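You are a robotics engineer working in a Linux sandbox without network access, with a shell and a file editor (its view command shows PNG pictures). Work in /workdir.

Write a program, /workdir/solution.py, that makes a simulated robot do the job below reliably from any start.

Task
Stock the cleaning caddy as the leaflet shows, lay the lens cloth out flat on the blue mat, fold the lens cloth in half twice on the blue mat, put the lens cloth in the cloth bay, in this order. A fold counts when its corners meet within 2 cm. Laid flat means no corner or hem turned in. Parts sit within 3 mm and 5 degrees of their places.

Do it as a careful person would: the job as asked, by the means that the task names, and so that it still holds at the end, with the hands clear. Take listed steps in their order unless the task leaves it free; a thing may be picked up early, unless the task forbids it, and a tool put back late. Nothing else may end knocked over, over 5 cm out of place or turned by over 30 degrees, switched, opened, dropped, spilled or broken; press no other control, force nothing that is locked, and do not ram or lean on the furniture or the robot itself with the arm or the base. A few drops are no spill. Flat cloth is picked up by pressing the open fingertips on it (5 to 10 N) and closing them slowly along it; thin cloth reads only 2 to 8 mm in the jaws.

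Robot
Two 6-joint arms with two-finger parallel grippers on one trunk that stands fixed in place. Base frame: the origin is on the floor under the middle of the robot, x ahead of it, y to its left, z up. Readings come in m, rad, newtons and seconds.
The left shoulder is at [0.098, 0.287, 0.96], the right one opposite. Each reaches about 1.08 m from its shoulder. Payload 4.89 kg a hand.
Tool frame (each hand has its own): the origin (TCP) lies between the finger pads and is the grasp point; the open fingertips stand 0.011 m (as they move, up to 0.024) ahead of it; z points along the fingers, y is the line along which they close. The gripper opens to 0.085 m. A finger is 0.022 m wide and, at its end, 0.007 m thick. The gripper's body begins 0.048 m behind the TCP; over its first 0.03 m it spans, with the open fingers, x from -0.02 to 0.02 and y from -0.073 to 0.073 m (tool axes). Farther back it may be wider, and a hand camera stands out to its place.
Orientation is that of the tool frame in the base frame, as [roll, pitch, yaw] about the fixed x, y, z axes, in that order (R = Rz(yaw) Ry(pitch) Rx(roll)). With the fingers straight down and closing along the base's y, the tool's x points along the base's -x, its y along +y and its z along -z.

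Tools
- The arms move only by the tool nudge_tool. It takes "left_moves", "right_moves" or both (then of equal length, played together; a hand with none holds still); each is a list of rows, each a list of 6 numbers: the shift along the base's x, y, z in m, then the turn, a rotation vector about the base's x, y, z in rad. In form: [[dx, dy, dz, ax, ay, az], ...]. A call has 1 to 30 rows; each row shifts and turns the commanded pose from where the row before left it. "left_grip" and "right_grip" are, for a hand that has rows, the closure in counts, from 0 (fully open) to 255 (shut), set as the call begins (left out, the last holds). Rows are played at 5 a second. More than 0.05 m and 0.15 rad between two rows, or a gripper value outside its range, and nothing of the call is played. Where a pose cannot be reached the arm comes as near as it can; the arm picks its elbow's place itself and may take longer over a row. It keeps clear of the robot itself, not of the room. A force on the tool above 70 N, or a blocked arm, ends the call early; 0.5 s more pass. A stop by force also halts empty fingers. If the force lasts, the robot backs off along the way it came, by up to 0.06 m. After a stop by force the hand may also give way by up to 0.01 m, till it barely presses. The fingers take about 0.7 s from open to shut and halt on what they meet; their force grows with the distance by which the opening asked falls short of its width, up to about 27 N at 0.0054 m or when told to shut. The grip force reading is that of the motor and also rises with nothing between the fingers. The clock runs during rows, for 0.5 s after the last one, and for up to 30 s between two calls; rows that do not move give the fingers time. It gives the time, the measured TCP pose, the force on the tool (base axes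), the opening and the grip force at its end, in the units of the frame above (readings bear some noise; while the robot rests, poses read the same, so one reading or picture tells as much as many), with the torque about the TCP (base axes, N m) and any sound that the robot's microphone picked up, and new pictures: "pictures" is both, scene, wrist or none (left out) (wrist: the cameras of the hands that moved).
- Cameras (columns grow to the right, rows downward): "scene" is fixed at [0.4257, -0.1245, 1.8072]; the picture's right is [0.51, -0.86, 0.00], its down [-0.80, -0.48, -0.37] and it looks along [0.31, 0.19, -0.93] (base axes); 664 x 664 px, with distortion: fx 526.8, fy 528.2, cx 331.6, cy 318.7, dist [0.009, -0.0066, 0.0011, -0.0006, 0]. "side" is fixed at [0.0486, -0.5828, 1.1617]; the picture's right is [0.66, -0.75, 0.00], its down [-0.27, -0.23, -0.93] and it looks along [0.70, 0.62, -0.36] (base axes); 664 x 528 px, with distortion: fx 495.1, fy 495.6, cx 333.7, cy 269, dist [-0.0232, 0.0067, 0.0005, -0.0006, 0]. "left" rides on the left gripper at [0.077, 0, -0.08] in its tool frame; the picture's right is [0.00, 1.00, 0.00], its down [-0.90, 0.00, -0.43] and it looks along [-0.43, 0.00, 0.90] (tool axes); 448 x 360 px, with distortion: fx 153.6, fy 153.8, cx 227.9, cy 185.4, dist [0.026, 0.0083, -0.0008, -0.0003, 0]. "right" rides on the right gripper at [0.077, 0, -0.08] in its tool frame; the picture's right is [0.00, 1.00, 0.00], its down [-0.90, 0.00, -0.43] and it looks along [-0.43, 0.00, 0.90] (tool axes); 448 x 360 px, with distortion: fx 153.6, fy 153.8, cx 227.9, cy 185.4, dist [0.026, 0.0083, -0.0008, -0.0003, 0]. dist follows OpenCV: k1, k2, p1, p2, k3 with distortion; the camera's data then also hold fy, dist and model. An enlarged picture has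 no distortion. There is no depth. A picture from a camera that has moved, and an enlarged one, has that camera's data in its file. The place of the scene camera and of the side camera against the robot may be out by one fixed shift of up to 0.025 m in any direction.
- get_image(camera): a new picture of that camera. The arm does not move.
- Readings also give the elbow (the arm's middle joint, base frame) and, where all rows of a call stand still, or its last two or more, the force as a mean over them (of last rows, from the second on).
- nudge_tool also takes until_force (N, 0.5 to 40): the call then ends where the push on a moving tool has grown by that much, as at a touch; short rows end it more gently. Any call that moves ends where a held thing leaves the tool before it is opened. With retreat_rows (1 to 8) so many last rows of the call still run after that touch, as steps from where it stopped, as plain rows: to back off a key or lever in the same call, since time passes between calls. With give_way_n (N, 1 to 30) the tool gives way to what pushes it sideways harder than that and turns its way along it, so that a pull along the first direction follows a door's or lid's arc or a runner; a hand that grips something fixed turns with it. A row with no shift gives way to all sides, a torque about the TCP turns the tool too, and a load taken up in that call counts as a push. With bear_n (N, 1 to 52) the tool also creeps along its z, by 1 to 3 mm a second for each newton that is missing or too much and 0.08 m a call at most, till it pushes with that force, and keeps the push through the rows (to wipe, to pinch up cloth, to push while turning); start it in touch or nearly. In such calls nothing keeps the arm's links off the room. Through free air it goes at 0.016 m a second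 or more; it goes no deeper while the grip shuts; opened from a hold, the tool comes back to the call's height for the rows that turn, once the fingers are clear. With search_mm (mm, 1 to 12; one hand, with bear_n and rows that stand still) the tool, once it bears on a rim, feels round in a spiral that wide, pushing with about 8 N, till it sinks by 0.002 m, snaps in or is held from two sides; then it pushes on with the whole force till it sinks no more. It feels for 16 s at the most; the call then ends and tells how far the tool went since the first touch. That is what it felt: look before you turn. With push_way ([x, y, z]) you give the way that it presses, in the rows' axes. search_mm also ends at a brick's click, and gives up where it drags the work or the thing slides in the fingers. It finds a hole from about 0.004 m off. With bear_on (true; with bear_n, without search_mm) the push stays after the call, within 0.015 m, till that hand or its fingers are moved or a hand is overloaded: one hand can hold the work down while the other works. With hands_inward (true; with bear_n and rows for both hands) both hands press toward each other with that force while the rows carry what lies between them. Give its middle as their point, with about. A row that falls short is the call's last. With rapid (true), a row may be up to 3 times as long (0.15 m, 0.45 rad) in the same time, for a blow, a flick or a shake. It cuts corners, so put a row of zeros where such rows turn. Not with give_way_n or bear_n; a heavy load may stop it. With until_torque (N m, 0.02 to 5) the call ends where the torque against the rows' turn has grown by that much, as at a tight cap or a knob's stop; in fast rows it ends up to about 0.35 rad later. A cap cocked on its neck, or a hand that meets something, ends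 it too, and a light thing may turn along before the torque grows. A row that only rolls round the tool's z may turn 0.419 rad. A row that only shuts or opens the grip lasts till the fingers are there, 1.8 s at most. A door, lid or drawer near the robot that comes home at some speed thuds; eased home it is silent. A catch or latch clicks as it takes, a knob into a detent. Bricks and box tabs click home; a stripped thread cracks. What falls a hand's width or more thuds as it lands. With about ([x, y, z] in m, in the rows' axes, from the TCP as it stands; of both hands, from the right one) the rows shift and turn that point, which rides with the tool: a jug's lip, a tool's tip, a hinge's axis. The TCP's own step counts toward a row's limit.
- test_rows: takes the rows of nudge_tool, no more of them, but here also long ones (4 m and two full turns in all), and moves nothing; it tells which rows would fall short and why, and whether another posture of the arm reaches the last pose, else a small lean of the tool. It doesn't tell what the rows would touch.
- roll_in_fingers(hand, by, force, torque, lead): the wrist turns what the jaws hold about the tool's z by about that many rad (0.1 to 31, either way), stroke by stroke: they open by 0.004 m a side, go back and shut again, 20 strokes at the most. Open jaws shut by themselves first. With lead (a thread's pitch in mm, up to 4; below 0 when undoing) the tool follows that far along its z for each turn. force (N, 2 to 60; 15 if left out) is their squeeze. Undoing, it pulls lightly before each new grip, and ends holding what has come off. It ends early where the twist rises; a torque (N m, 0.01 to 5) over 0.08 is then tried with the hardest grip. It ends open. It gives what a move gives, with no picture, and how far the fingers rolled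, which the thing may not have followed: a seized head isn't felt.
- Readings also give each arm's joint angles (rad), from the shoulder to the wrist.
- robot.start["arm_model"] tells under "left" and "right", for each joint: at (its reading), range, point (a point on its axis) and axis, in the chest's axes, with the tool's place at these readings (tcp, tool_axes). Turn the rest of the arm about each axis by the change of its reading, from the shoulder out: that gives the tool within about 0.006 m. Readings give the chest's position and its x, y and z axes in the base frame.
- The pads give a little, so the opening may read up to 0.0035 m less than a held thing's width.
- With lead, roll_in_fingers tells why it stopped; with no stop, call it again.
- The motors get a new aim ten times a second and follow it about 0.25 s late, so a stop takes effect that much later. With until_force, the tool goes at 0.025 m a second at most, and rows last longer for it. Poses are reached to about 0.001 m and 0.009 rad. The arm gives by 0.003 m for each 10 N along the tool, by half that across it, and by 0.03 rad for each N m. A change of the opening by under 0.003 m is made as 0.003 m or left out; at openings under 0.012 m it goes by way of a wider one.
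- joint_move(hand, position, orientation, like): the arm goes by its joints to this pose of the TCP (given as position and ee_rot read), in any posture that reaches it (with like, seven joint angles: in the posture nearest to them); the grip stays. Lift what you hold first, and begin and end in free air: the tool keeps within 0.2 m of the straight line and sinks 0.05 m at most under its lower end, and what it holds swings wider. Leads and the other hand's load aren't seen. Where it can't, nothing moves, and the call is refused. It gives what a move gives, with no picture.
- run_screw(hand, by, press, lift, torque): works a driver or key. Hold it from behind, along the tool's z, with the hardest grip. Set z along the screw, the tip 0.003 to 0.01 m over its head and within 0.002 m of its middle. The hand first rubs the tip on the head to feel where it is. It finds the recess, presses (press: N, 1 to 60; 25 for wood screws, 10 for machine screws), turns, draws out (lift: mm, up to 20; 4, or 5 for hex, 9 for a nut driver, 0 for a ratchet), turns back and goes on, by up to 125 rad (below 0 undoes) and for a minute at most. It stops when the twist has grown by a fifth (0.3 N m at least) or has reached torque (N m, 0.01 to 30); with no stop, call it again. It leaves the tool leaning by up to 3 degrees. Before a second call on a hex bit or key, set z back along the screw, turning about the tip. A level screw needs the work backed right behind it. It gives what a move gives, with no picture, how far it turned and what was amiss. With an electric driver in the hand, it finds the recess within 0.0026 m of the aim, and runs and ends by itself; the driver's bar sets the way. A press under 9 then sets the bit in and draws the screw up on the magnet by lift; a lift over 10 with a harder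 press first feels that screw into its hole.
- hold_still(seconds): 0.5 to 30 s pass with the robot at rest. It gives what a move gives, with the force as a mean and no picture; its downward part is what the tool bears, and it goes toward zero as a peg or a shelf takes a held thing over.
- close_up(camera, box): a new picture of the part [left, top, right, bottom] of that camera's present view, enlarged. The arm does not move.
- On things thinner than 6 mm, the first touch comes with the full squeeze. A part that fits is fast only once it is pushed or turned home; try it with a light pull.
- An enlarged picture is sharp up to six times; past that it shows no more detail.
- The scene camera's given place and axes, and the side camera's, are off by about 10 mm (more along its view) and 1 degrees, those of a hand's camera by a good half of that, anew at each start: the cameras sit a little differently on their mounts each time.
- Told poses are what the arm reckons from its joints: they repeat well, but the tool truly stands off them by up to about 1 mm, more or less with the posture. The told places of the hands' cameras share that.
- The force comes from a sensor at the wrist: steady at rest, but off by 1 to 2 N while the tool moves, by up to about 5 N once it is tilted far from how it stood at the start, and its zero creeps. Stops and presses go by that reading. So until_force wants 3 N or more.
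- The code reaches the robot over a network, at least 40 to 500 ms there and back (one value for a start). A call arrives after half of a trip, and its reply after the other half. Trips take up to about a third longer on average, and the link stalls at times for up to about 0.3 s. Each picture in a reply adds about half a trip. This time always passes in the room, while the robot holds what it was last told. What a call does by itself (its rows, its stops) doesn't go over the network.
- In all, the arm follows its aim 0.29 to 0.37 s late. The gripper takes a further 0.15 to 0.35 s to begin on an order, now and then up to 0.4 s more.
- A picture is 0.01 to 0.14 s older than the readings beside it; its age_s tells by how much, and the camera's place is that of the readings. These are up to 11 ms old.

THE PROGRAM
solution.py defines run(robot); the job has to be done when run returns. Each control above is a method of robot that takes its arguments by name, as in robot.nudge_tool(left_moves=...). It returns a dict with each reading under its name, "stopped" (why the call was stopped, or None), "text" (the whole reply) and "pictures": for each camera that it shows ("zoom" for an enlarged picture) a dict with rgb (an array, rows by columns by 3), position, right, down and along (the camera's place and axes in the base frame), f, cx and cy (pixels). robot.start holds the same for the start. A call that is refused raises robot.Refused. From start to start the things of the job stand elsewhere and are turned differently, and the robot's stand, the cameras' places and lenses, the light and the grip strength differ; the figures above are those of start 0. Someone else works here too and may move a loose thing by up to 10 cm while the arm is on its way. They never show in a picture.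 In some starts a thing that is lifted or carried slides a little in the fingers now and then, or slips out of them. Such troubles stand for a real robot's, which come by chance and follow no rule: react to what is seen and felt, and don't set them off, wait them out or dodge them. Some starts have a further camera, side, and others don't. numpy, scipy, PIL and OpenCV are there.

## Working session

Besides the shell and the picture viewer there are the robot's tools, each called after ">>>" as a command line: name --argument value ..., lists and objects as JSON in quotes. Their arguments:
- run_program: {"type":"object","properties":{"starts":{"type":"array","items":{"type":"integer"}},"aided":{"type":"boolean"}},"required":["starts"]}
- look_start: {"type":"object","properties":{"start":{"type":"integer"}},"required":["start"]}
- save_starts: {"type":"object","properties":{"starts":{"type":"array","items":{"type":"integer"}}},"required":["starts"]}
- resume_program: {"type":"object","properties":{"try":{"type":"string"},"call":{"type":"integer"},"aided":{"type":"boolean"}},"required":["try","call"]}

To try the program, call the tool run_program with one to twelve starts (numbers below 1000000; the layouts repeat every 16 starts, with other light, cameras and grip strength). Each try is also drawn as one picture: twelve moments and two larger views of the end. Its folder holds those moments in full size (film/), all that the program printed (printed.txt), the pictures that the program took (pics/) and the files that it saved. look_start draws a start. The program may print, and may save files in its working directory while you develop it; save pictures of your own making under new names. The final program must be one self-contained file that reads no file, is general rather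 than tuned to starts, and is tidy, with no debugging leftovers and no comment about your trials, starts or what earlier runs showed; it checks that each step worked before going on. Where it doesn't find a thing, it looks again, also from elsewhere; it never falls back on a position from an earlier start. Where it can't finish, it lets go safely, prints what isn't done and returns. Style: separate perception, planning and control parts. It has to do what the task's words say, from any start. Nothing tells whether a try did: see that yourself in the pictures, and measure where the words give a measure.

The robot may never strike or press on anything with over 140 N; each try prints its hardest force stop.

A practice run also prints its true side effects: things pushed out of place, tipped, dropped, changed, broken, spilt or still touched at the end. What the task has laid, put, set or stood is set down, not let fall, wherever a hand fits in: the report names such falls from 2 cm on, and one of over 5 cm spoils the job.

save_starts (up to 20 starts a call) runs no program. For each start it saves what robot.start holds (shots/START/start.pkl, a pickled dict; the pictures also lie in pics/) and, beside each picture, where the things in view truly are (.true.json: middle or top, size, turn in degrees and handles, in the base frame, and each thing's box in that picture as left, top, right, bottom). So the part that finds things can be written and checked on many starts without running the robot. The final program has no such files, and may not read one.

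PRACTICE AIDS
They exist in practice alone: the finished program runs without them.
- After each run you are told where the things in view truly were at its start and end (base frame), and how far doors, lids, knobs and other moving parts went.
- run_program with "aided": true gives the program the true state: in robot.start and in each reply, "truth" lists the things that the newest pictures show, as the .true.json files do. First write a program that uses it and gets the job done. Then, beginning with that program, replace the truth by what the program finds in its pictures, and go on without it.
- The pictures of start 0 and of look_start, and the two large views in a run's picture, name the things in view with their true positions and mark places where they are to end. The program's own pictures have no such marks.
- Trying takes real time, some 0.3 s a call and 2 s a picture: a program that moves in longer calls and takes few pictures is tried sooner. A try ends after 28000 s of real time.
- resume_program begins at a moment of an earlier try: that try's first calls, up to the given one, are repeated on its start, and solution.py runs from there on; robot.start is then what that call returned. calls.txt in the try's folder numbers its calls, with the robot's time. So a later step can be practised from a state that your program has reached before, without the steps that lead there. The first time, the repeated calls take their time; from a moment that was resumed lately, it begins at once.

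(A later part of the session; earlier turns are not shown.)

```bash
cd /workdir && ls && wc -l src/*.py dev/*.py && cat src/a_head.py src/b_things.py src/c_geom.py src/d_view.py
```

```text
build.sh
dev
lib.py
m.py
pics
runs
shots
solution.py
src
start0
v
    13 src/a_head.py
    69 src/b_things.py
    68 src/c_geom.py
   200 src/d_view.py
    61 src/e_mat.py
   173 src/f_parts.py
    68 src/g_caddy.py
    90 src/m_arm.py
   147 src/n_stock.py
   105 src/s_control.py
   226 src/t_stock.py
   313 dev/base.py
    43 dev/dbg.py
    19 dev/e1.py
    23 dev/e10.py
    25 dev/e11.py
     6 dev/e12.py
     6 dev/e13.py
     8 dev/e14.py
    14 dev/e15.py
    44 dev/e16.py
    23 dev/e17.py
    21 dev/e2.py
    17 dev/e3.py
    18 dev/e4.py
    23 dev/e5.py
    21 dev/e6.py
    32 dev/e7.py
    17 dev/e8.py
    24 dev/e9.py
     7 dev/show1.py
    15 dev/t1.py
    12 dev/t2.py
    15 dev/t3.py
    10 dev/t4.py
    10 dev/t5.py
    11 dev/t6.py
    23 dev/t7.py
    16 dev/t8.py
    17 dev/t9.py
  2053 total
"""Stock the cleaning caddy, lay the lens cloth flat, fold it twice and put it in the cloth bay.

The file has five parts: the things of the job, geometry, perception, planning, and control with the job's steps.
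"""
from dataclasses import dataclass, field
from functools import cached_property
from itertools import product

import cv2
import numpy as np
from scipy.optimize import least_squares
from scipy.spatial.transform import Rotation

# ---------------------------------------------------------------- the robot and the things of the job

HANDS = ("left", "right")
SIDE = {"left": 1, "right": -1}
STROKE = 0.085          # the widest opening of the jaws
FINGER = 0.022          # a finger's width
TIP = 0.023             # the shut fingertips, ahead of the TCP
PAD_END = 0.0095        # the end of an open pad's face, ahead of the TCP
MOUNT_ERROR = {"scene": [0.015, 0.015, 0.02] + [0.015] * 3,
               "left": [0.005] * 3 + [0.008] * 3,
               "right": [0.005] * 3 + [0.008] * 3}

BENCH_HEIGHT = 0.74     # a first guess; the height that counts is measured
MAT = 0.38
MAT_THICKNESS = 0.002
CLOTH = 0.30
CLOTH_THICKNESS = 0.0025

CADDY = (0.20, 0.33)    # its own y runs from the cloth bay to the wells
CADDY_HEIGHT = 0.030
BAY = (0.192, 0.1895)
BAY_MIDDLE = -0.0663
BAY_FLOOR = 0.004
WELL_DEPTH = 0.025


@dataclass(frozen=True)
class Kind:
    """A part for the caddy. Its shape is a stack of convex pieces, each a colour and rings of (height, radius)."""
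    name: str
    well: tuple             # its place in the caddy's frame, as the leaflet shows it
    pieces: tuple
    grip_height: float      # of the fingertips over its foot
    grip_width: float
    length: float = 0.0     # of a box, along its own y; the radii are then half its thickness
    pitches: tuple = (0.0, 0.25, -0.25)     # leans of the hand that may hold it

    @property
    def height(self):
        return self.pieces[-1][1][-1][0]

    @property
    def radius(self):
        return max(radius for _, rings in self.pieces for _, radius in rings)


def bottle(colour):
    return ((colour, ((0, 0.018), (0.029, 0.018))), ("white", ((0.029, 0.018), (0.060, 0.018))),
            (colour, ((0.060, 0.018), (0.064, 0.018), (0.075, 0.010))), ("white", ((0.075, 0.010), (0.091, 0.0097))))


KINDS = (   # in the leaflet's order
    Kind("air blower", (0.064, 0.131), (
        ("red", ((0.006, 0.018), (0.015, 0.022), (0.028, 0.024), (0.048, 0.024), (0.060, 0.0225), (0.074, 0.0155),
                 (0.0835, 0.006))), ("black", ((0.0835, 0.004), (0.122, 0.0015)))), 0.086, 0.007),
    Kind("rinse bottle", (0.0, 0.133), bottle("white"), 0.036, 0.036),
    Kind("lens cleaner bottle", (-0.066, 0.133), bottle("blue"), 0.036, 0.036),
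    Kind("loupe", (0.028, 0.071), (
        ("black", ((0, 0.021), (0.030, 0.021), (0.038, 0.016))), ("black", ((0.038, 0.016), (0.0545, 0.0158))),
        ("glass", ((0.0545, 0.0115), (0.055, 0.0115)))), 0.036, 0.032),
    Kind("lens brush", (-0.024, 0.071), (
        ("orange", ((0, 0.012), (0.051, 0.012), (0.060, 0.009))), ("metal", ((0.060, 0.009), (0.070, 0.009))),
        ("grey", ((0.070, 0.009), (0.088, 0.012), (0.094, 0.0105)))), 0.034, 0.024),
    Kind("swab tube", (-0.072, 0.071), (
        ("green", ((0, 0.015), (0.030, 0.015))), ("white", ((0.030, 0.015), (0.062, 0.015))),
        ("green", ((0.062, 0.015), (0.070, 0.015))), ("white", ((0.070, 0.0155), (0.084, 0.0153)))), 0.046, 0.031),
    Kind("lens tissue pack", (0.078, 0.065), (("purple", ((0, 0.011), (0.072, 0.011))),), 0.040, 0.022, 0.056),
)


# ---------------------------------------------------------------- geometry

UP = np.array([0.0, 0.0, 1.0])


def turn(vector):
    return Rotation.from_rotvec(np.asarray(vector, float)).as_matrix()


def about_z(angle):
    c, s = np.cos(angle), np.sin(angle)
    return np.array([[c, -s, 0.0], [s, c, 0.0], [0.0, 0.0, 1.0]])


def heading(angle):
    return np.array([np.cos(angle), np.sin(angle), 0.0])


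def bearing(vector):
    return np.arctan2(vector[1], vector[0])


def wrap(angle, half=np.pi):
    return (angle + half) % (2 * half) - half


def norm(vector):
    return np.linalg.norm(vector, axis=-1)


def unit(vector):
    vector = np.asarray(vector, float)
    return vector / np.maximum(norm(vector), 1e-12)[..., None]


def at(point, z):
    """The point's x and y at height z."""
    return np.array([point[0], point[1], z])


def placed(points, pose, z=0.0):
    """Points of a thing's own frame in the base frame; pose is (x, y, yaw)."""
    return np.asarray(points, float) @ about_z(pose[2]).T + [pose[0], pose[1], z]


def local(points, pose, z=0.0):
    return (np.asarray(points, float) - [pose[0], pose[1], z]) @ about_z(pose[2])


def circle(x, y, radius, z, count):
    angles = np.arange(count) * 2 * np.pi / count
    return np.column_stack([x + radius * np.cos(angles), y + radius * np.sin(angles), np.full(count, z)])


def rectangle(x, y, size, z):
    return np.array([[x + i * size[0] / 2, y + j * size[1] / 2, z] for i, j in ((-1, -1), (1, -1), (1, 1), (-1, 1))])


def along_outline(corners, step):
    """Points spread along a closed polygon, and its direction at each."""
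    points, directions = [], []
    for a, b in zip(corners, np.roll(corners, -1, axis=0)):
        count = max(1, int(round(norm(b - a) / step)))
        points.append(a + np.outer((np.arange(count) + 0.5) / count, b - a))
        directions.append(np.tile(unit(b - a), (count, 1)))
    return np.vstack(points), np.vstack(directions)


# ---------------------------------------------------------------- perception: pictures and edges

BENCH_COLOUR = np.array([168.0, 164.0, 145.0])
COLOURS = {     # ranges of brightness, redness and blueness against the bench, and the softness of their ends
    "red": ((-1.6, 0.2), (0.75, 2.0), (-0.3, 0.2), 0.3),
    "orange": ((-1.2, 0.2), (0.38, 0.8), (-1.2, -0.35), 0.2),
    "yellow": ((-1.2, 0.3), (0.0, 0.3), (-1.6, -0.45), 0.2),
    "green": ((-1.3, 0.1), (-1.0, -0.22), (-0.7, -0.12), 0.18),
    "blue": ((-1.2, 0.2), (-1.0, -0.22), (0.3, 0.9), 0.25),
    "glass": ((-0.8, 0.5), (-0.4, 0.0), (0.15, 0.45), 0.12),
    "purple": ((-1.2, 0.2), (0.12, 0.45), (0.4, 1.0), 0.25),
    "white": ((0.06, 0.9), (-0.08, 0.05), (0.06, 0.16), 0.2),
    "metal": ((-1.0, 0.5), (-0.15, 0.15), (-0.15, 0.15), 0.2),
    "grey": ((-1.4, -0.45), (-0.08, 0.1), (-0.02, 0.16), 0.2),
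    "black": ((-4.0, -1.1), (-0.2, 0.2), (-0.15, 0.25), 0.4),
}


@dataclass
class HandState:
    position: np.ndarray
    axes: np.ndarray
    opening: float


class View:
    """A picture with its camera. `mount` (shift and turn in the camera's axes) corrects the told pose."""

    def __init__(self, picture, mount, hand=None):
        self.rgb = np.asarray(picture["rgb"], np.float32)
        self.size = np.array(self.rgb.shape[1::-1])
        self.told_place = np.array(picture["position"], float)
        self.told_axes = np.column_stack([picture[key] for key in ("right", "down", "along")])
        self.focal = np.array([picture["f"], picture.get("fy", picture["f"])])
        self.centre = np.array([picture["cx"], picture["cy"]]) - 0.5
        self.dist = np.array(picture.get("dist", np.zeros(5)), float)
        self.mount, self.hand = mount, hand
        self.likenesses = {}

    @property
    def place(self):
        return self.told_place + self.told_axes @ self.mount[:3]

    @property
    def axes(self):
        return self.told_axes @ turn(self.mount[3:])

    def distort(self, xy):
        k1, k2, p1, p2, k3 = self.dist
        x, y = xy[..., 0], xy[..., 1]
        r2 = x * x + y * y
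        gain = 1 + r2 * (k1 + r2 * (k2 + r2 * k3))
        return np.stack([x * gain + 2 * p1 * x * y + p2 * (r2 + 2 * x * x),
                         y * gain + p1 * (r2 + 2 * y * y) + 2 * p2 * x * y], axis=-1)

    def pixel(self, points):
        seen = (np.asarray(points, float) - self.place) @ self.axes
        xy = seen[..., :2] / np.maximum(seen[..., 2:], 1e-3)
        return (self.distort(xy) if self.dist.any() else xy) * self.focal + self.centre

    def on_plane(self, pixels, z):
        wanted = (np.asarray(pixels, float) - self.centre) / self.focal
        xy = wanted.copy()
        for _ in range(8 if self.dist.any() else 0):
            xy += 0.8 * (wanted - self.distort(xy))
        rays = np.concatenate([xy, np.ones_like(xy[..., :1])], axis=-1) @ self.axes.T
        return self.place + rays * ((z - self.place[2]) / rays[..., 2])[..., None]

    def scale(self, point):
        """Pixels per metre at the point."""
        return self.focal[0] / ((np.asarray(point) - self.place) @ self.axes[:, 2])

    def shows(self, pixels, margin=2):
        return np.all((pixels > margin) & (pixels < self.size - 1 - margin), axis=-1)

    @cached_property
    def shades(self):
        """Brightness, redness and blueness against the bench, whose colour is the middle one of the pale pixels."""
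        pixels = self.rgb[::4, ::4].reshape(-1, 3)
        red, blue = tint(pixels)
        pale = pixels[(abs(red) < 0.22) & (blue > -0.35) & (blue < 0.06) & (pixels.mean(axis=1) > 70)]
        bench = np.median(pale, axis=0) if len(pale) > len(pixels) / 10 else BENCH_COLOUR
        logs = np.log((cv2.GaussianBlur(self.rgb, (0, 0), 0.7) + 8) / (bench + 8)).astype(np.float32)
        return logs.mean(axis=-1), logs[..., 0] - logs[..., 1], logs[..., 2] - logs[..., 1]

    def likeness(self, colour):
        """From 0 to 1, how much each pixel has a named colour."""
        if colour not in self.likenesses:
            *ranges, softness = COLOURS[colour]
            outside = sum(np.maximum(np.maximum(low - shade, shade - high), 0)
                          for shade, (low, high) in zip(self.shades, ranges))
            self.likenesses[colour] = np.clip(1 - outside / softness, 0, 1)
        return self.likenesses[colour]

    def sample(self, pixels, image=None):
        image = self.rgb if image is None else image
        flat = np.clip(pixels, -10, 5000).astype(np.float32).reshape(-1, 2)
        count = len(flat)
        grid = np.resize(flat, (count // 1024 + 1, 1024, 2))
        values = cv2.remap(image, grid[..., 0], grid[..., 1], cv2.INTER_LINEAR, borderMode=cv2.BORDER_REPLICATE)
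        return values.reshape((-1,) + image.shape[2:])[:count].reshape(pixels.shape[:-1] + image.shape[2:])

    def box(self, point, radius):
        """The part of the picture round a point, as close_up wants it."""
        half = np.minimum(radius * self.scale(point) * self.size / self.size.min(), self.size / 2)
        half = np.maximum(half, self.size / 12)
        middle = np.clip(self.pixel(point), half, self.size - half)
        return [int(round(value)) for value in (*(middle - half), *(middle + half))]


class Edges:
    """The steps of colour that a view shows across a model's outline, within `reach` pixels of it.

    `sense` weighs red, green and blue so that the outline's inner side counts more; without it any step counts.
    """
    STEP = 0.5

    def __init__(self, view, points, directions, reach, sense=None):
        pixels = view.pixel(points)
        tangents = unit(view.pixel(points + 1e-4 * directions) - pixels)
        normals = np.column_stack([-tangents[:, 1], tangents[:, 0]])
        self.view, self.pixels, self.normals = view, pixels, normals
        count = int(np.ceil(reach / self.STEP))
        self.offsets = np.arange(-count, count + 1) * self.STEP
        wide = np.arange(-count - 2, count + 3) * self.STEP
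        line = pixels[:, None] + normals[:, None] * wide[:, None]
        colours = sum(view.sample(line + side * tangents[:, None]) for side in (-1, 0, 1)) / 3
        steps = colours[:, :-4] - colours[:, 4:]
        contrast = norm(steps) / np.sqrt(3) if sense is None else np.maximum(steps @ np.array(sense, float), 0)
        self.strength = contrast / (colours.mean(axis=(1, 2))[:, None] + 20) * view.shows(line[:, 2:-2])

    def best(self, least=0.04):
        """The pixel of each point's strongest step, and whether it is a clear one."""
        near = self.strength * (1 - 0.3 * (self.offsets / self.offsets[-1]) ** 2)
        peak = np.clip(near.argmax(axis=1), 1, len(self.offsets) - 2)
        a, b, c = (self.strength[np.arange(len(peak)), peak + k] for k in (-1, 0, 1))
        clear = (b > least) & (b >= a) & (b >= c) & (np.minimum(a, c) > 0)
        offset = self.offsets[peak] + self.STEP * np.where(clear, (a - c) / (2 * (a - 2 * b + c) - 1e-9), 0)
        return self.pixels + self.normals * offset[:, None], clear

    def misses(self, points, found):
        """How far, in pixels, the points lie off the steps that were found."""
        return np.sum((self.view.pixel(points) - found) * self.normals, axis=1)

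    def support(self, shifts, slack):
        """For each row of shifts along the normals, the share of the outline within `slack` pixels of a step."""
        steps = cv2.dilate(np.tanh(self.strength / 0.15).astype(np.float32), np.ones((1, 2 * int(slack) + 1)))
        index = np.clip(np.rint((shifts - self.offsets[0]) / self.STEP).astype(int), 0, len(self.offsets) - 1)
        return steps[np.arange(len(steps)), index].sum(axis=-1) / max(self.view.shows(self.pixels).sum(), len(steps) / 4)


def align(view, points, directions, middle, motions, reaches, sense=None):
    """How far to move an outline so that it lies on the picture's edges, and the share of it that then does.

    `motions` are rows of a shift and a turn about `middle`; each is searched within its reach.
    """
    motions, reaches = np.array(motions, float), np.array(reaches, float)

    def moved(amounts):
        twist = amounts @ motions
        return middle + twist[:3] + (points - middle) @ turn(twist[3:]).T

    def look(amounts, pixels):
        edges = Edges(view, moved(amounts), directions, pixels, sense)
        rates = [edges.misses(moved(amounts + 1e-4 * one), edges.pixels) / 1e-4 for one in np.eye(len(motions))]
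        return edges, np.array(rates)

    amounts = np.zeros(len(motions))
    spans = np.percentile(abs(look(amounts, 1)[1]), 90, axis=1) * reaches
    edges, rates = look(amounts, norm(spans) + 3)
    counts = np.clip(np.rint(spans), 0, 12 if len(motions) < 3 else 6).astype(int)
    grid = np.stack(np.meshgrid(*(np.linspace(-r, r, 2 * n + 1) if n else [0.0] for r, n in zip(reaches, counts))), -1)
    grid = grid.reshape(-1, len(motions))
    coarse = max(1.0, (spans / np.maximum(counts, 1)).max())
    amounts = grid[edges.support(grid @ rates, coarse).argmax()]
    for pixels in (1.5 * coarse + 1, coarse + 1, 2.0):
        edges, rates = look(amounts, pixels)
        found, clear = edges.best()
        misses, change = edges.misses(moved(amounts), found), np.zeros(len(motions))
        for _ in range(4):
            weights = clear / (1 + ((misses + change @ rates) / (pixels / 4)) ** 2)
            change = np.linalg.solve(rates * weights @ rates.T + np.diag(1 / reaches ** 2), -(rates * weights) @ misses)
        amounts = amounts + change
    edges, _ = look(amounts, 2.0)
    return amounts @ motions, edges.support(np.zeros((1, len(points))), 2.0)[0]


def tint(rgb):
    """How far red and blue stand above green, as logarithms."""
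    logs = np.log(rgb + 8)
    return logs[..., 0] - logs[..., 1], logs[..., 2] - logs[..., 1]


def blobs(mask, least):
    """The outlines of the mask's patches of at least so many pixels, largest first."""
    outlines = cv2.findContours(mask.astype(np.uint8), cv2.RETR_EXTERNAL, cv2.CHAIN_APPROX_NONE)[0]
    outlines = sorted((o for o in outlines if cv2.contourArea(o) >= least), key=cv2.contourArea, reverse=True)
    return [outline[:, 0].astype(float) for outline in outlines]
```

```bash
cd /workdir && cat src/m_arm.py src/n_stock.py src/s_control.py
```

```text
# ---------------------------------------------------------------- planning: poses and reach

FINGERS_DOWN = np.diag([-1.0, 1.0, -1.0])


@dataclass
class Pose:
    """A hand's pose: fingers down, turned by yaw (0: closing along y, camera toward the robot), then leant."""
    position: np.ndarray
    yaw: float
    lean: np.ndarray = field(default_factory=lambda: np.zeros(3))

    @property
    def axes(self):
        return turn(self.lean) @ about_z(self.yaw) @ FINGERS_DOWN

    @property
    def tip(self):
        return self.position + TIP * self.axes[:, 2]

    def shifted(self, shift):
        return Pose(self.position + shift, self.yaw, self.lean)

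    def raised(self, height):
        return self.shifted(UP * height)

    def toward(self, other, share):
        return Pose(self.position + share * (other.position - self.position),
                    self.yaw + share * (other.yaw - self.yaw), self.lean + share * (other.lean - self.lean))


def leaning(direction, angle):
    """The lean that tips the hand's body toward a direction."""
    return np.cross(UP, unit(direction)) * angle


def arm_root(hand):
    return np.array([0.06, 0.42 * SIDE[hand], 0.96])


def arm_bearing(hand, point):
    """The direction of the arm's plane when its wrist stands over the point."""
    way = (np.asarray(point)[:2] - arm_root(hand)[:2])
    return bearing(way) + SIDE[hand] * np.arcsin(min(1.0, 0.134 / norm(way)))


def usable_yaw(hand, point, yaw):
    """The same turn of the hand, counted from the middle of the wrist's range."""
    middle = arm_bearing(hand, point)
    return middle + wrap(yaw - middle)


def stretch(hand, pose):
    """How far the arm is stretched in a pose: 1 with a straight elbow."""
    fingers = pose.axes[:, 2]
    wrist = pose.position - 0.242 * fingers
    plane = heading(arm_bearing(hand, wrist))
    elbow_to = wrist - arm_root(hand) - 0.1 * unit(np.cross(fingers, np.cross(UP, plane)))
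    return np.hypot(elbow_to @ plane, elbow_to[2]) / 0.817


def in_reach(hand, pose):
    return stretch(hand, pose) < 0.975 and abs(pose.yaw - arm_bearing(hand, pose.position)) < 2.95


def tips_at(hand, tip, yaw, lean=(0.0, 0.0, 0.0), level=False):
    """The pose with the shut fingertips at a point, leant back only as far as the arm's reach demands.

    With `level` the added lean keeps both fingertips at one height.
    """
    back = arm_bearing(hand, tip)
    if level:
        back += wrap(yaw - back, np.pi / 2)
    for angle in np.arange(0, 0.9, 0.02):
        pose = Pose(np.asarray(tip, float), yaw, np.asarray(lean, float) + leaning(-heading(back), angle))
        pose = pose.shifted(-TIP * pose.axes[:, 2])
        if stretch(hand, pose) < 0.975:
            break
    return pose


def tip_setback(opening):
    """How far the fingertips stand behind their shut place at this opening."""
    return 0.011 * (opening / STROKE) ** 2.7


def parked(hand):
    return Pose(np.array([0.42, 0.5 * SIDE[hand], 1.05]), 0.0)


# ---------------------------------------------------------------- planning: taking and placing the parts

def hand_points(opening):
    """Points on the outside of a hand, in the tool frame."""
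    tip, half = TIP - tip_setback(opening), opening / 2
    sections = np.array([(0.011, half + 0.008, tip), (0.011, half + 0.014, tip - 0.016), (0.014, half + 0.022, tip - 0.037),
                         (0.020, min(half + 0.04, 0.073), -0.035), (0.020, 0.060 + half * 0.3, -0.048), (0.040, 0.06, -0.08)])
    sections = np.vstack([sections, (sections[1:] + sections[:-1]) / 2])
    points = [section * (i, j, 1) for section in sections for i in (-1, 0, 1) for j in (-1, 1)]
    points += [(x, y, tip) for x in (-0.011, 0.011) for y in (-half, half)]
    points += [(x, y, z) for x, z in ((-0.02, -0.048), (0.02, -0.048), (-0.04, -0.08), (0.045, -0.07)) for y in (-0.03, 0, 0.03)]
    points += [(x, y, -0.062) for x in (0.06, 0.08, 0.10) for y in (-0.025, 0, 0.025)]
    return np.array(points)


def clearance(points, obstacles):
    return min((part.distance(points).min() for part in obstacles), default=1.0)


def hand_clearance(pose, opening, obstacles):
    return clearance(pose.position + hand_points(opening) @ pose.axes.T, obstacles)


def pitched(position, yaw, pitch):
    """A pose leant about the line along which the fingers close; above 0 the camera comes underneath."""
    return Pose(np.asarray(position, float), yaw, leaning(-heading(yaw), pitch))


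def holding(kind, foot, yaw, pitch):
    """The pose that holds an upright part with its foot at a point."""
    pose = pitched(foot + UP * (kind.grip_height + 0.010 + FINGER / 2 * abs(np.sin(pitch))), yaw, pitch)
    return pose.shifted(-(TIP - tip_setback(kind.grip_width) - 0.010) * pose.axes[:, 2])


def jaws_round(kind, play=0.007):
    return kind.grip_width + 2 * play


@dataclass
class Transfer:
    take_yaw: float
    put_yaw: float
    pitch: float


def plan_transfer(hand, part, seat, obstacles):
    """The turns of the hand that take a part and set it down at a seat with the most room, or None."""
    kind, plans = part.kind, []

    def options(place, pitch, play):
        middle = arm_bearing(hand, place.foot)
        yaws = middle + np.linspace(-2.8, 2.8, 41)
        if kind.length:
            yaws = [usable_yaw(hand, place.foot, bearing(place.axes[:, 1]) + half) for half in (0, np.pi)]
        poses = [holding(kind, place.foot, yaw, pitch) for yaw in yaws]
        return [(pose.yaw, hand_clearance(pose, jaws_round(kind, play), obstacles)) for pose in poses
                if in_reach(hand, pose.raised(0.06))]

    for pitch in kind.pitches:
        for (take, room_a), (put, room_b) in product(options(part, pitch, 0.007), options(seat, pitch, 0.004)):
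            room = min(room_a, 0.015) + min(room_b, 0.012) + 3 * min(room_a, room_b, 0.004)
            plans.append((room - 0.0012 * (abs(put - take) + 0.5 * abs(put)) - 0.015 * abs(pitch), Transfer(take, put, pitch)))
    return max(plans, key=lambda plan: plan[0])[1] if plans else None


def carry_way(kind, plan, start, goal, floor, obstacles):
    """The lowest level way from one foot's place to another that clears everything."""
    shares = np.linspace(0, 1, int(max(norm(goal - start) / 0.02, abs(plan.put_yaw - plan.take_yaw) / 0.15)) + 2)
    for height in np.arange(floor, floor + 0.13, 0.01):
        feet = [at(start + share * (goal - start), height) for share in shares]
        poses = [holding(kind, foot, plan.take_yaw + share * (plan.put_yaw - plan.take_yaw), plan.pitch)
                 for foot, share in zip(feet, shares)]
        swept = np.vstack([pose.position + hand_points(kind.grip_width) @ pose.axes.T for pose in poses])
        reach = np.hypot(kind.radius, kind.length / 2)
        body = np.vstack([circle(*foot[:2], reach, height + up, 12) for foot in feet for up in (0, 0.025)])
        if clearance(swept, obstacles) > 0.012 and clearance(body, obstacles) > 0.009:
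            break
    return poses


# ---------------------------------------------------------------- planning: moving the caddy

CADDY_GRIPS = (     # place in the caddy's frame, turn of the hand against it, width, opening
    ((0.028, 0.040), 0.0, 0.0235, 0.038),
    ((0.0, -0.163), 0.0, 0.004, 0.026),
    ((0.098, -0.015), np.pi / 2, 0.004, 0.026),
    ((-0.098, -0.015), np.pi / 2, 0.004, 0.026),
)


def caddy_gap(pose, points):
    """How far the nearest of some points lies outside the caddy's footprint."""
    outside = abs(local(points, pose)[:, :2]) - np.array(CADDY) / 2
    return np.where(outside.max(axis=1) > 0, norm(np.maximum(outside, 0)), outside.max(axis=1)).min()


def stocking_place(mat, occupied):
    """A pose on the mat, wells toward the parts, where the left hand reaches them best."""
    best = None
    for x, y, yaw in product(np.arange(-0.11, 0.01, 0.02), np.arange(-0.14, 0.03, 0.02), np.arange(-0.1, 0.35, 0.1)):
        pose = np.array([*placed([x, y, 0], mat)[:2], mat[2] + yaw])
        if caddy_gap(pose, occupied) < 0.035 or local(placed(rectangle(0, 0, CADDY, 0), pose), mat)[:, 0].min() < -0.215:
            continue
        wells = placed([(*kind.well, 0) for kind in KINDS], pose)
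        cost = max(0.86, norm(wells[:, :2] - arm_root("left")[:2]).max()) + 0.05 * abs(yaw) + 0.05 * abs(y + 0.03)
        if best is None or cost < best[0]:
            best = cost, pose


def caddy_route(start, goal, mat):
    """Poses that take the caddy to a goal; a wide turn is made where there is room for it, beside the mat's middle."""
    turning = wrap(goal[2] - start[2])
    stops = [start, np.array([*goal[:2], start[2] + turning])]
    if abs(turning) > 0.5:
        x, y = local(at(start, 0), mat)[:2]
        spot = placed([np.clip(x, -0.06, 0.0), np.clip(y, -0.3, -0.17), 0], mat)[:2]
        stops[1:1] = [np.array([*spot, start[2]]), np.array([*spot, start[2] + turning])]
    return [a + (b - a) * share for a, b in zip(stops, stops[1:])
            for share in np.linspace(0, 1, int(max(norm((b - a)[:2]) / 0.03, abs(b[2] - a[2]) / 0.12)) + 2)[1:]]


def plan_drag(hand, caddy, route, filled, obstacles):
    """The grip on the caddy that follows most of the route with the least twist on the fingers.

    Gives the hand's poses from the grip on, the width held and the opening, or None.
    """
    plans = []
    for (spot, twist, width, opening), half in product(CADDY_GRIPS, (0, np.pi)):
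        tip = caddy.point(*spot, 0.020)
        first = tips_at(hand, tip, usable_yaw(hand, tip, caddy.pose[2] + twist + half), level=True)
        if not in_reach(hand, first) or hand_clearance(first, opening, obstacles) < 0.004 or (width > 0.01 and filled):
            continue
        poses = [first]
        for pose in route:
            turned = about_z(pose[2] - caddy.pose[2])
            step = Pose(placed(local(first.position, caddy.pose), pose), first.yaw + pose[2] - caddy.pose[2], turned @ first.lean)
            if not in_reach(hand, step):
                break
            poses.append(step)
        way = local(at(route[-1], 0), caddy.pose)
        lever = np.array([-spot[0], 0.055 - spot[1], 0])
        twisting = abs(np.cross(lever, unit(way))[2]) + norm(lever) * min(1.0, abs(route[-1][2] - caddy.pose[2]))
        plans.append((len(poses) / len(route) - 2 * twisting - 0.01 * abs(first.yaw), poses, width, opening))
    return max(plans, key=lambda plan: plan[0])[1:] if plans else None


# ---------------------------------------------------------------- control: hands and cameras

class Trouble(Exception):
    """A step that did not work and cannot be put right."""


class Body:
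    """The robot's hands and cameras, with their newest readings."""

    def __init__(self, robot):
        self.robot = robot
        self.readings = dict(robot.start)
        self.mounts = {camera: np.zeros(6) for camera in MOUNT_ERROR}
        self.first_views = {camera: self.view(camera) for camera in self.mounts}

    def note(self, reply):
        self.readings.update({key: value for key, value in reply.items() if key.startswith(HANDS)})
        return reply

    def state(self, hand):
        axes = Rotation.from_euler("xyz", self.readings[hand + "_ee_rot"]).as_matrix()
        return HandState(np.array(self.readings[hand + "_position"], float), axes, self.opening(hand))

    def pose(self, hand):
        state = self.state(hand)
        across = np.cross(-UP, state.axes[:, 2])
        lean = unit(across) * np.arctan2(norm(across), -state.axes[2, 2])
        yaw = bearing(-(turn(-lean) @ state.axes)[:, 0])
        return Pose(state.position, usable_yaw(hand, state.position, yaw), lean)

    def tip(self, hand):
        return self.pose(hand).tip

    def opening(self, hand):
        return self.readings[hand + "_opening"]

    def force(self, hand):
        return np.array(self.readings[hand + "_force"], float)

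    def view(self, camera, point=None, radius=None):
        """A new picture; with a point, an enlarged one of what lies within the radius round it."""
        hand = self.state(camera) if camera in HANDS else None
        if point is None:
            picture = self.robot.get_image(camera=camera)["pictures"][camera]
        else:
            first = self.first_views[camera]
            if hand:
                point = first.hand.position + first.hand.axes @ hand.axes.T @ (point - hand.position)
            picture = self.robot.close_up(camera=camera, box=first.box(point, radius))["pictures"]["zoom"]
        return View(picture, self.mounts[camera], hand)

    def play(self, rows, openings=None, **options):
        """Play rows for one hand or both; gives the reason if they were stopped."""
        grips = {hand + "_grip": int(np.clip(round(255 * (1 - opening / STROKE)), 0, 255))
                 for hand, opening in (openings or {}).items()}
        for first in range(0, max(map(len, rows.values())), 30):
            moves = {hand + "_moves": np.asarray(part[first:first + 30], float).tolist() for hand, part in rows.items()}
            reply = self.note(self.robot.nudge_tool(**moves, **grips, **options))
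            if reply["stopped"]:
                return reply["stopped"]
        return None

    def rows_for(self, ways, step, spin):
        """Rows that take each hand through its list of poses, the hands in time with each other."""
        rows = {hand: [] for hand in ways}
        now = {hand: self.pose(hand) for hand in ways}
        for poses in zip(*ways.values()):
            goal = dict(zip(ways, poses))
            count = int(max(max(norm(goal[h].position - now[h].position) / step,
                                np.hypot(goal[h].yaw - now[h].yaw, norm(goal[h].lean - now[h].lean)) / spin)
                            for h in ways)) + 1
            for hand in ways:
                between = [now[hand].toward(goal[hand], k / count) for k in range(count + 1)]
                rows[hand] += [np.r_[b.position - a.position, Rotation.from_matrix(b.axes @ a.axes.T).as_rotvec()]
                               for a, b in zip(between, between[1:])]
            now = goal
        return rows

    def move(self, ways, openings=None, step=0.045, spin=0.14, rest=0, **options):
        """Take the hands through their poses; gives the reason if they did not get there."""
        rows = self.rows_for(ways, step, spin)
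        stopped = self.play({hand: part + [np.zeros(6)] * rest for hand, part in rows.items()}, openings, **options)
        if not stopped and any(norm(self.pose(hand).position - ways[hand][-1].position) > 0.015 for hand in ways):
            return "the arm fell short"
        return stopped

    def shift(self, shifts, count, openings=None, **options):
        rows = {hand: [np.r_[np.asarray(shift, float) / count, 0, 0, 0]] * count for hand, shift in shifts.items()}
        return self.play(rows, openings, **options)

    def stay(self, hands, count=1, openings=None, **options):
        return self.shift({hand: np.zeros(3) for hand in hands}, count, openings, **options)

    def jaws(self, openings):
        return self.stay(openings, 1, openings)

    def park(self, hands=HANDS):
        """Up, and back to where the arms hide nothing from the scene camera."""
        ways = {}
        for hand in hands:
            now = self.pose(hand)
            ways[hand] = [tips_at(hand, at(now.tip, max(now.tip[2], 0.93)), now.yaw, now.lean), parked(hand)]
        return self.move(ways)
```

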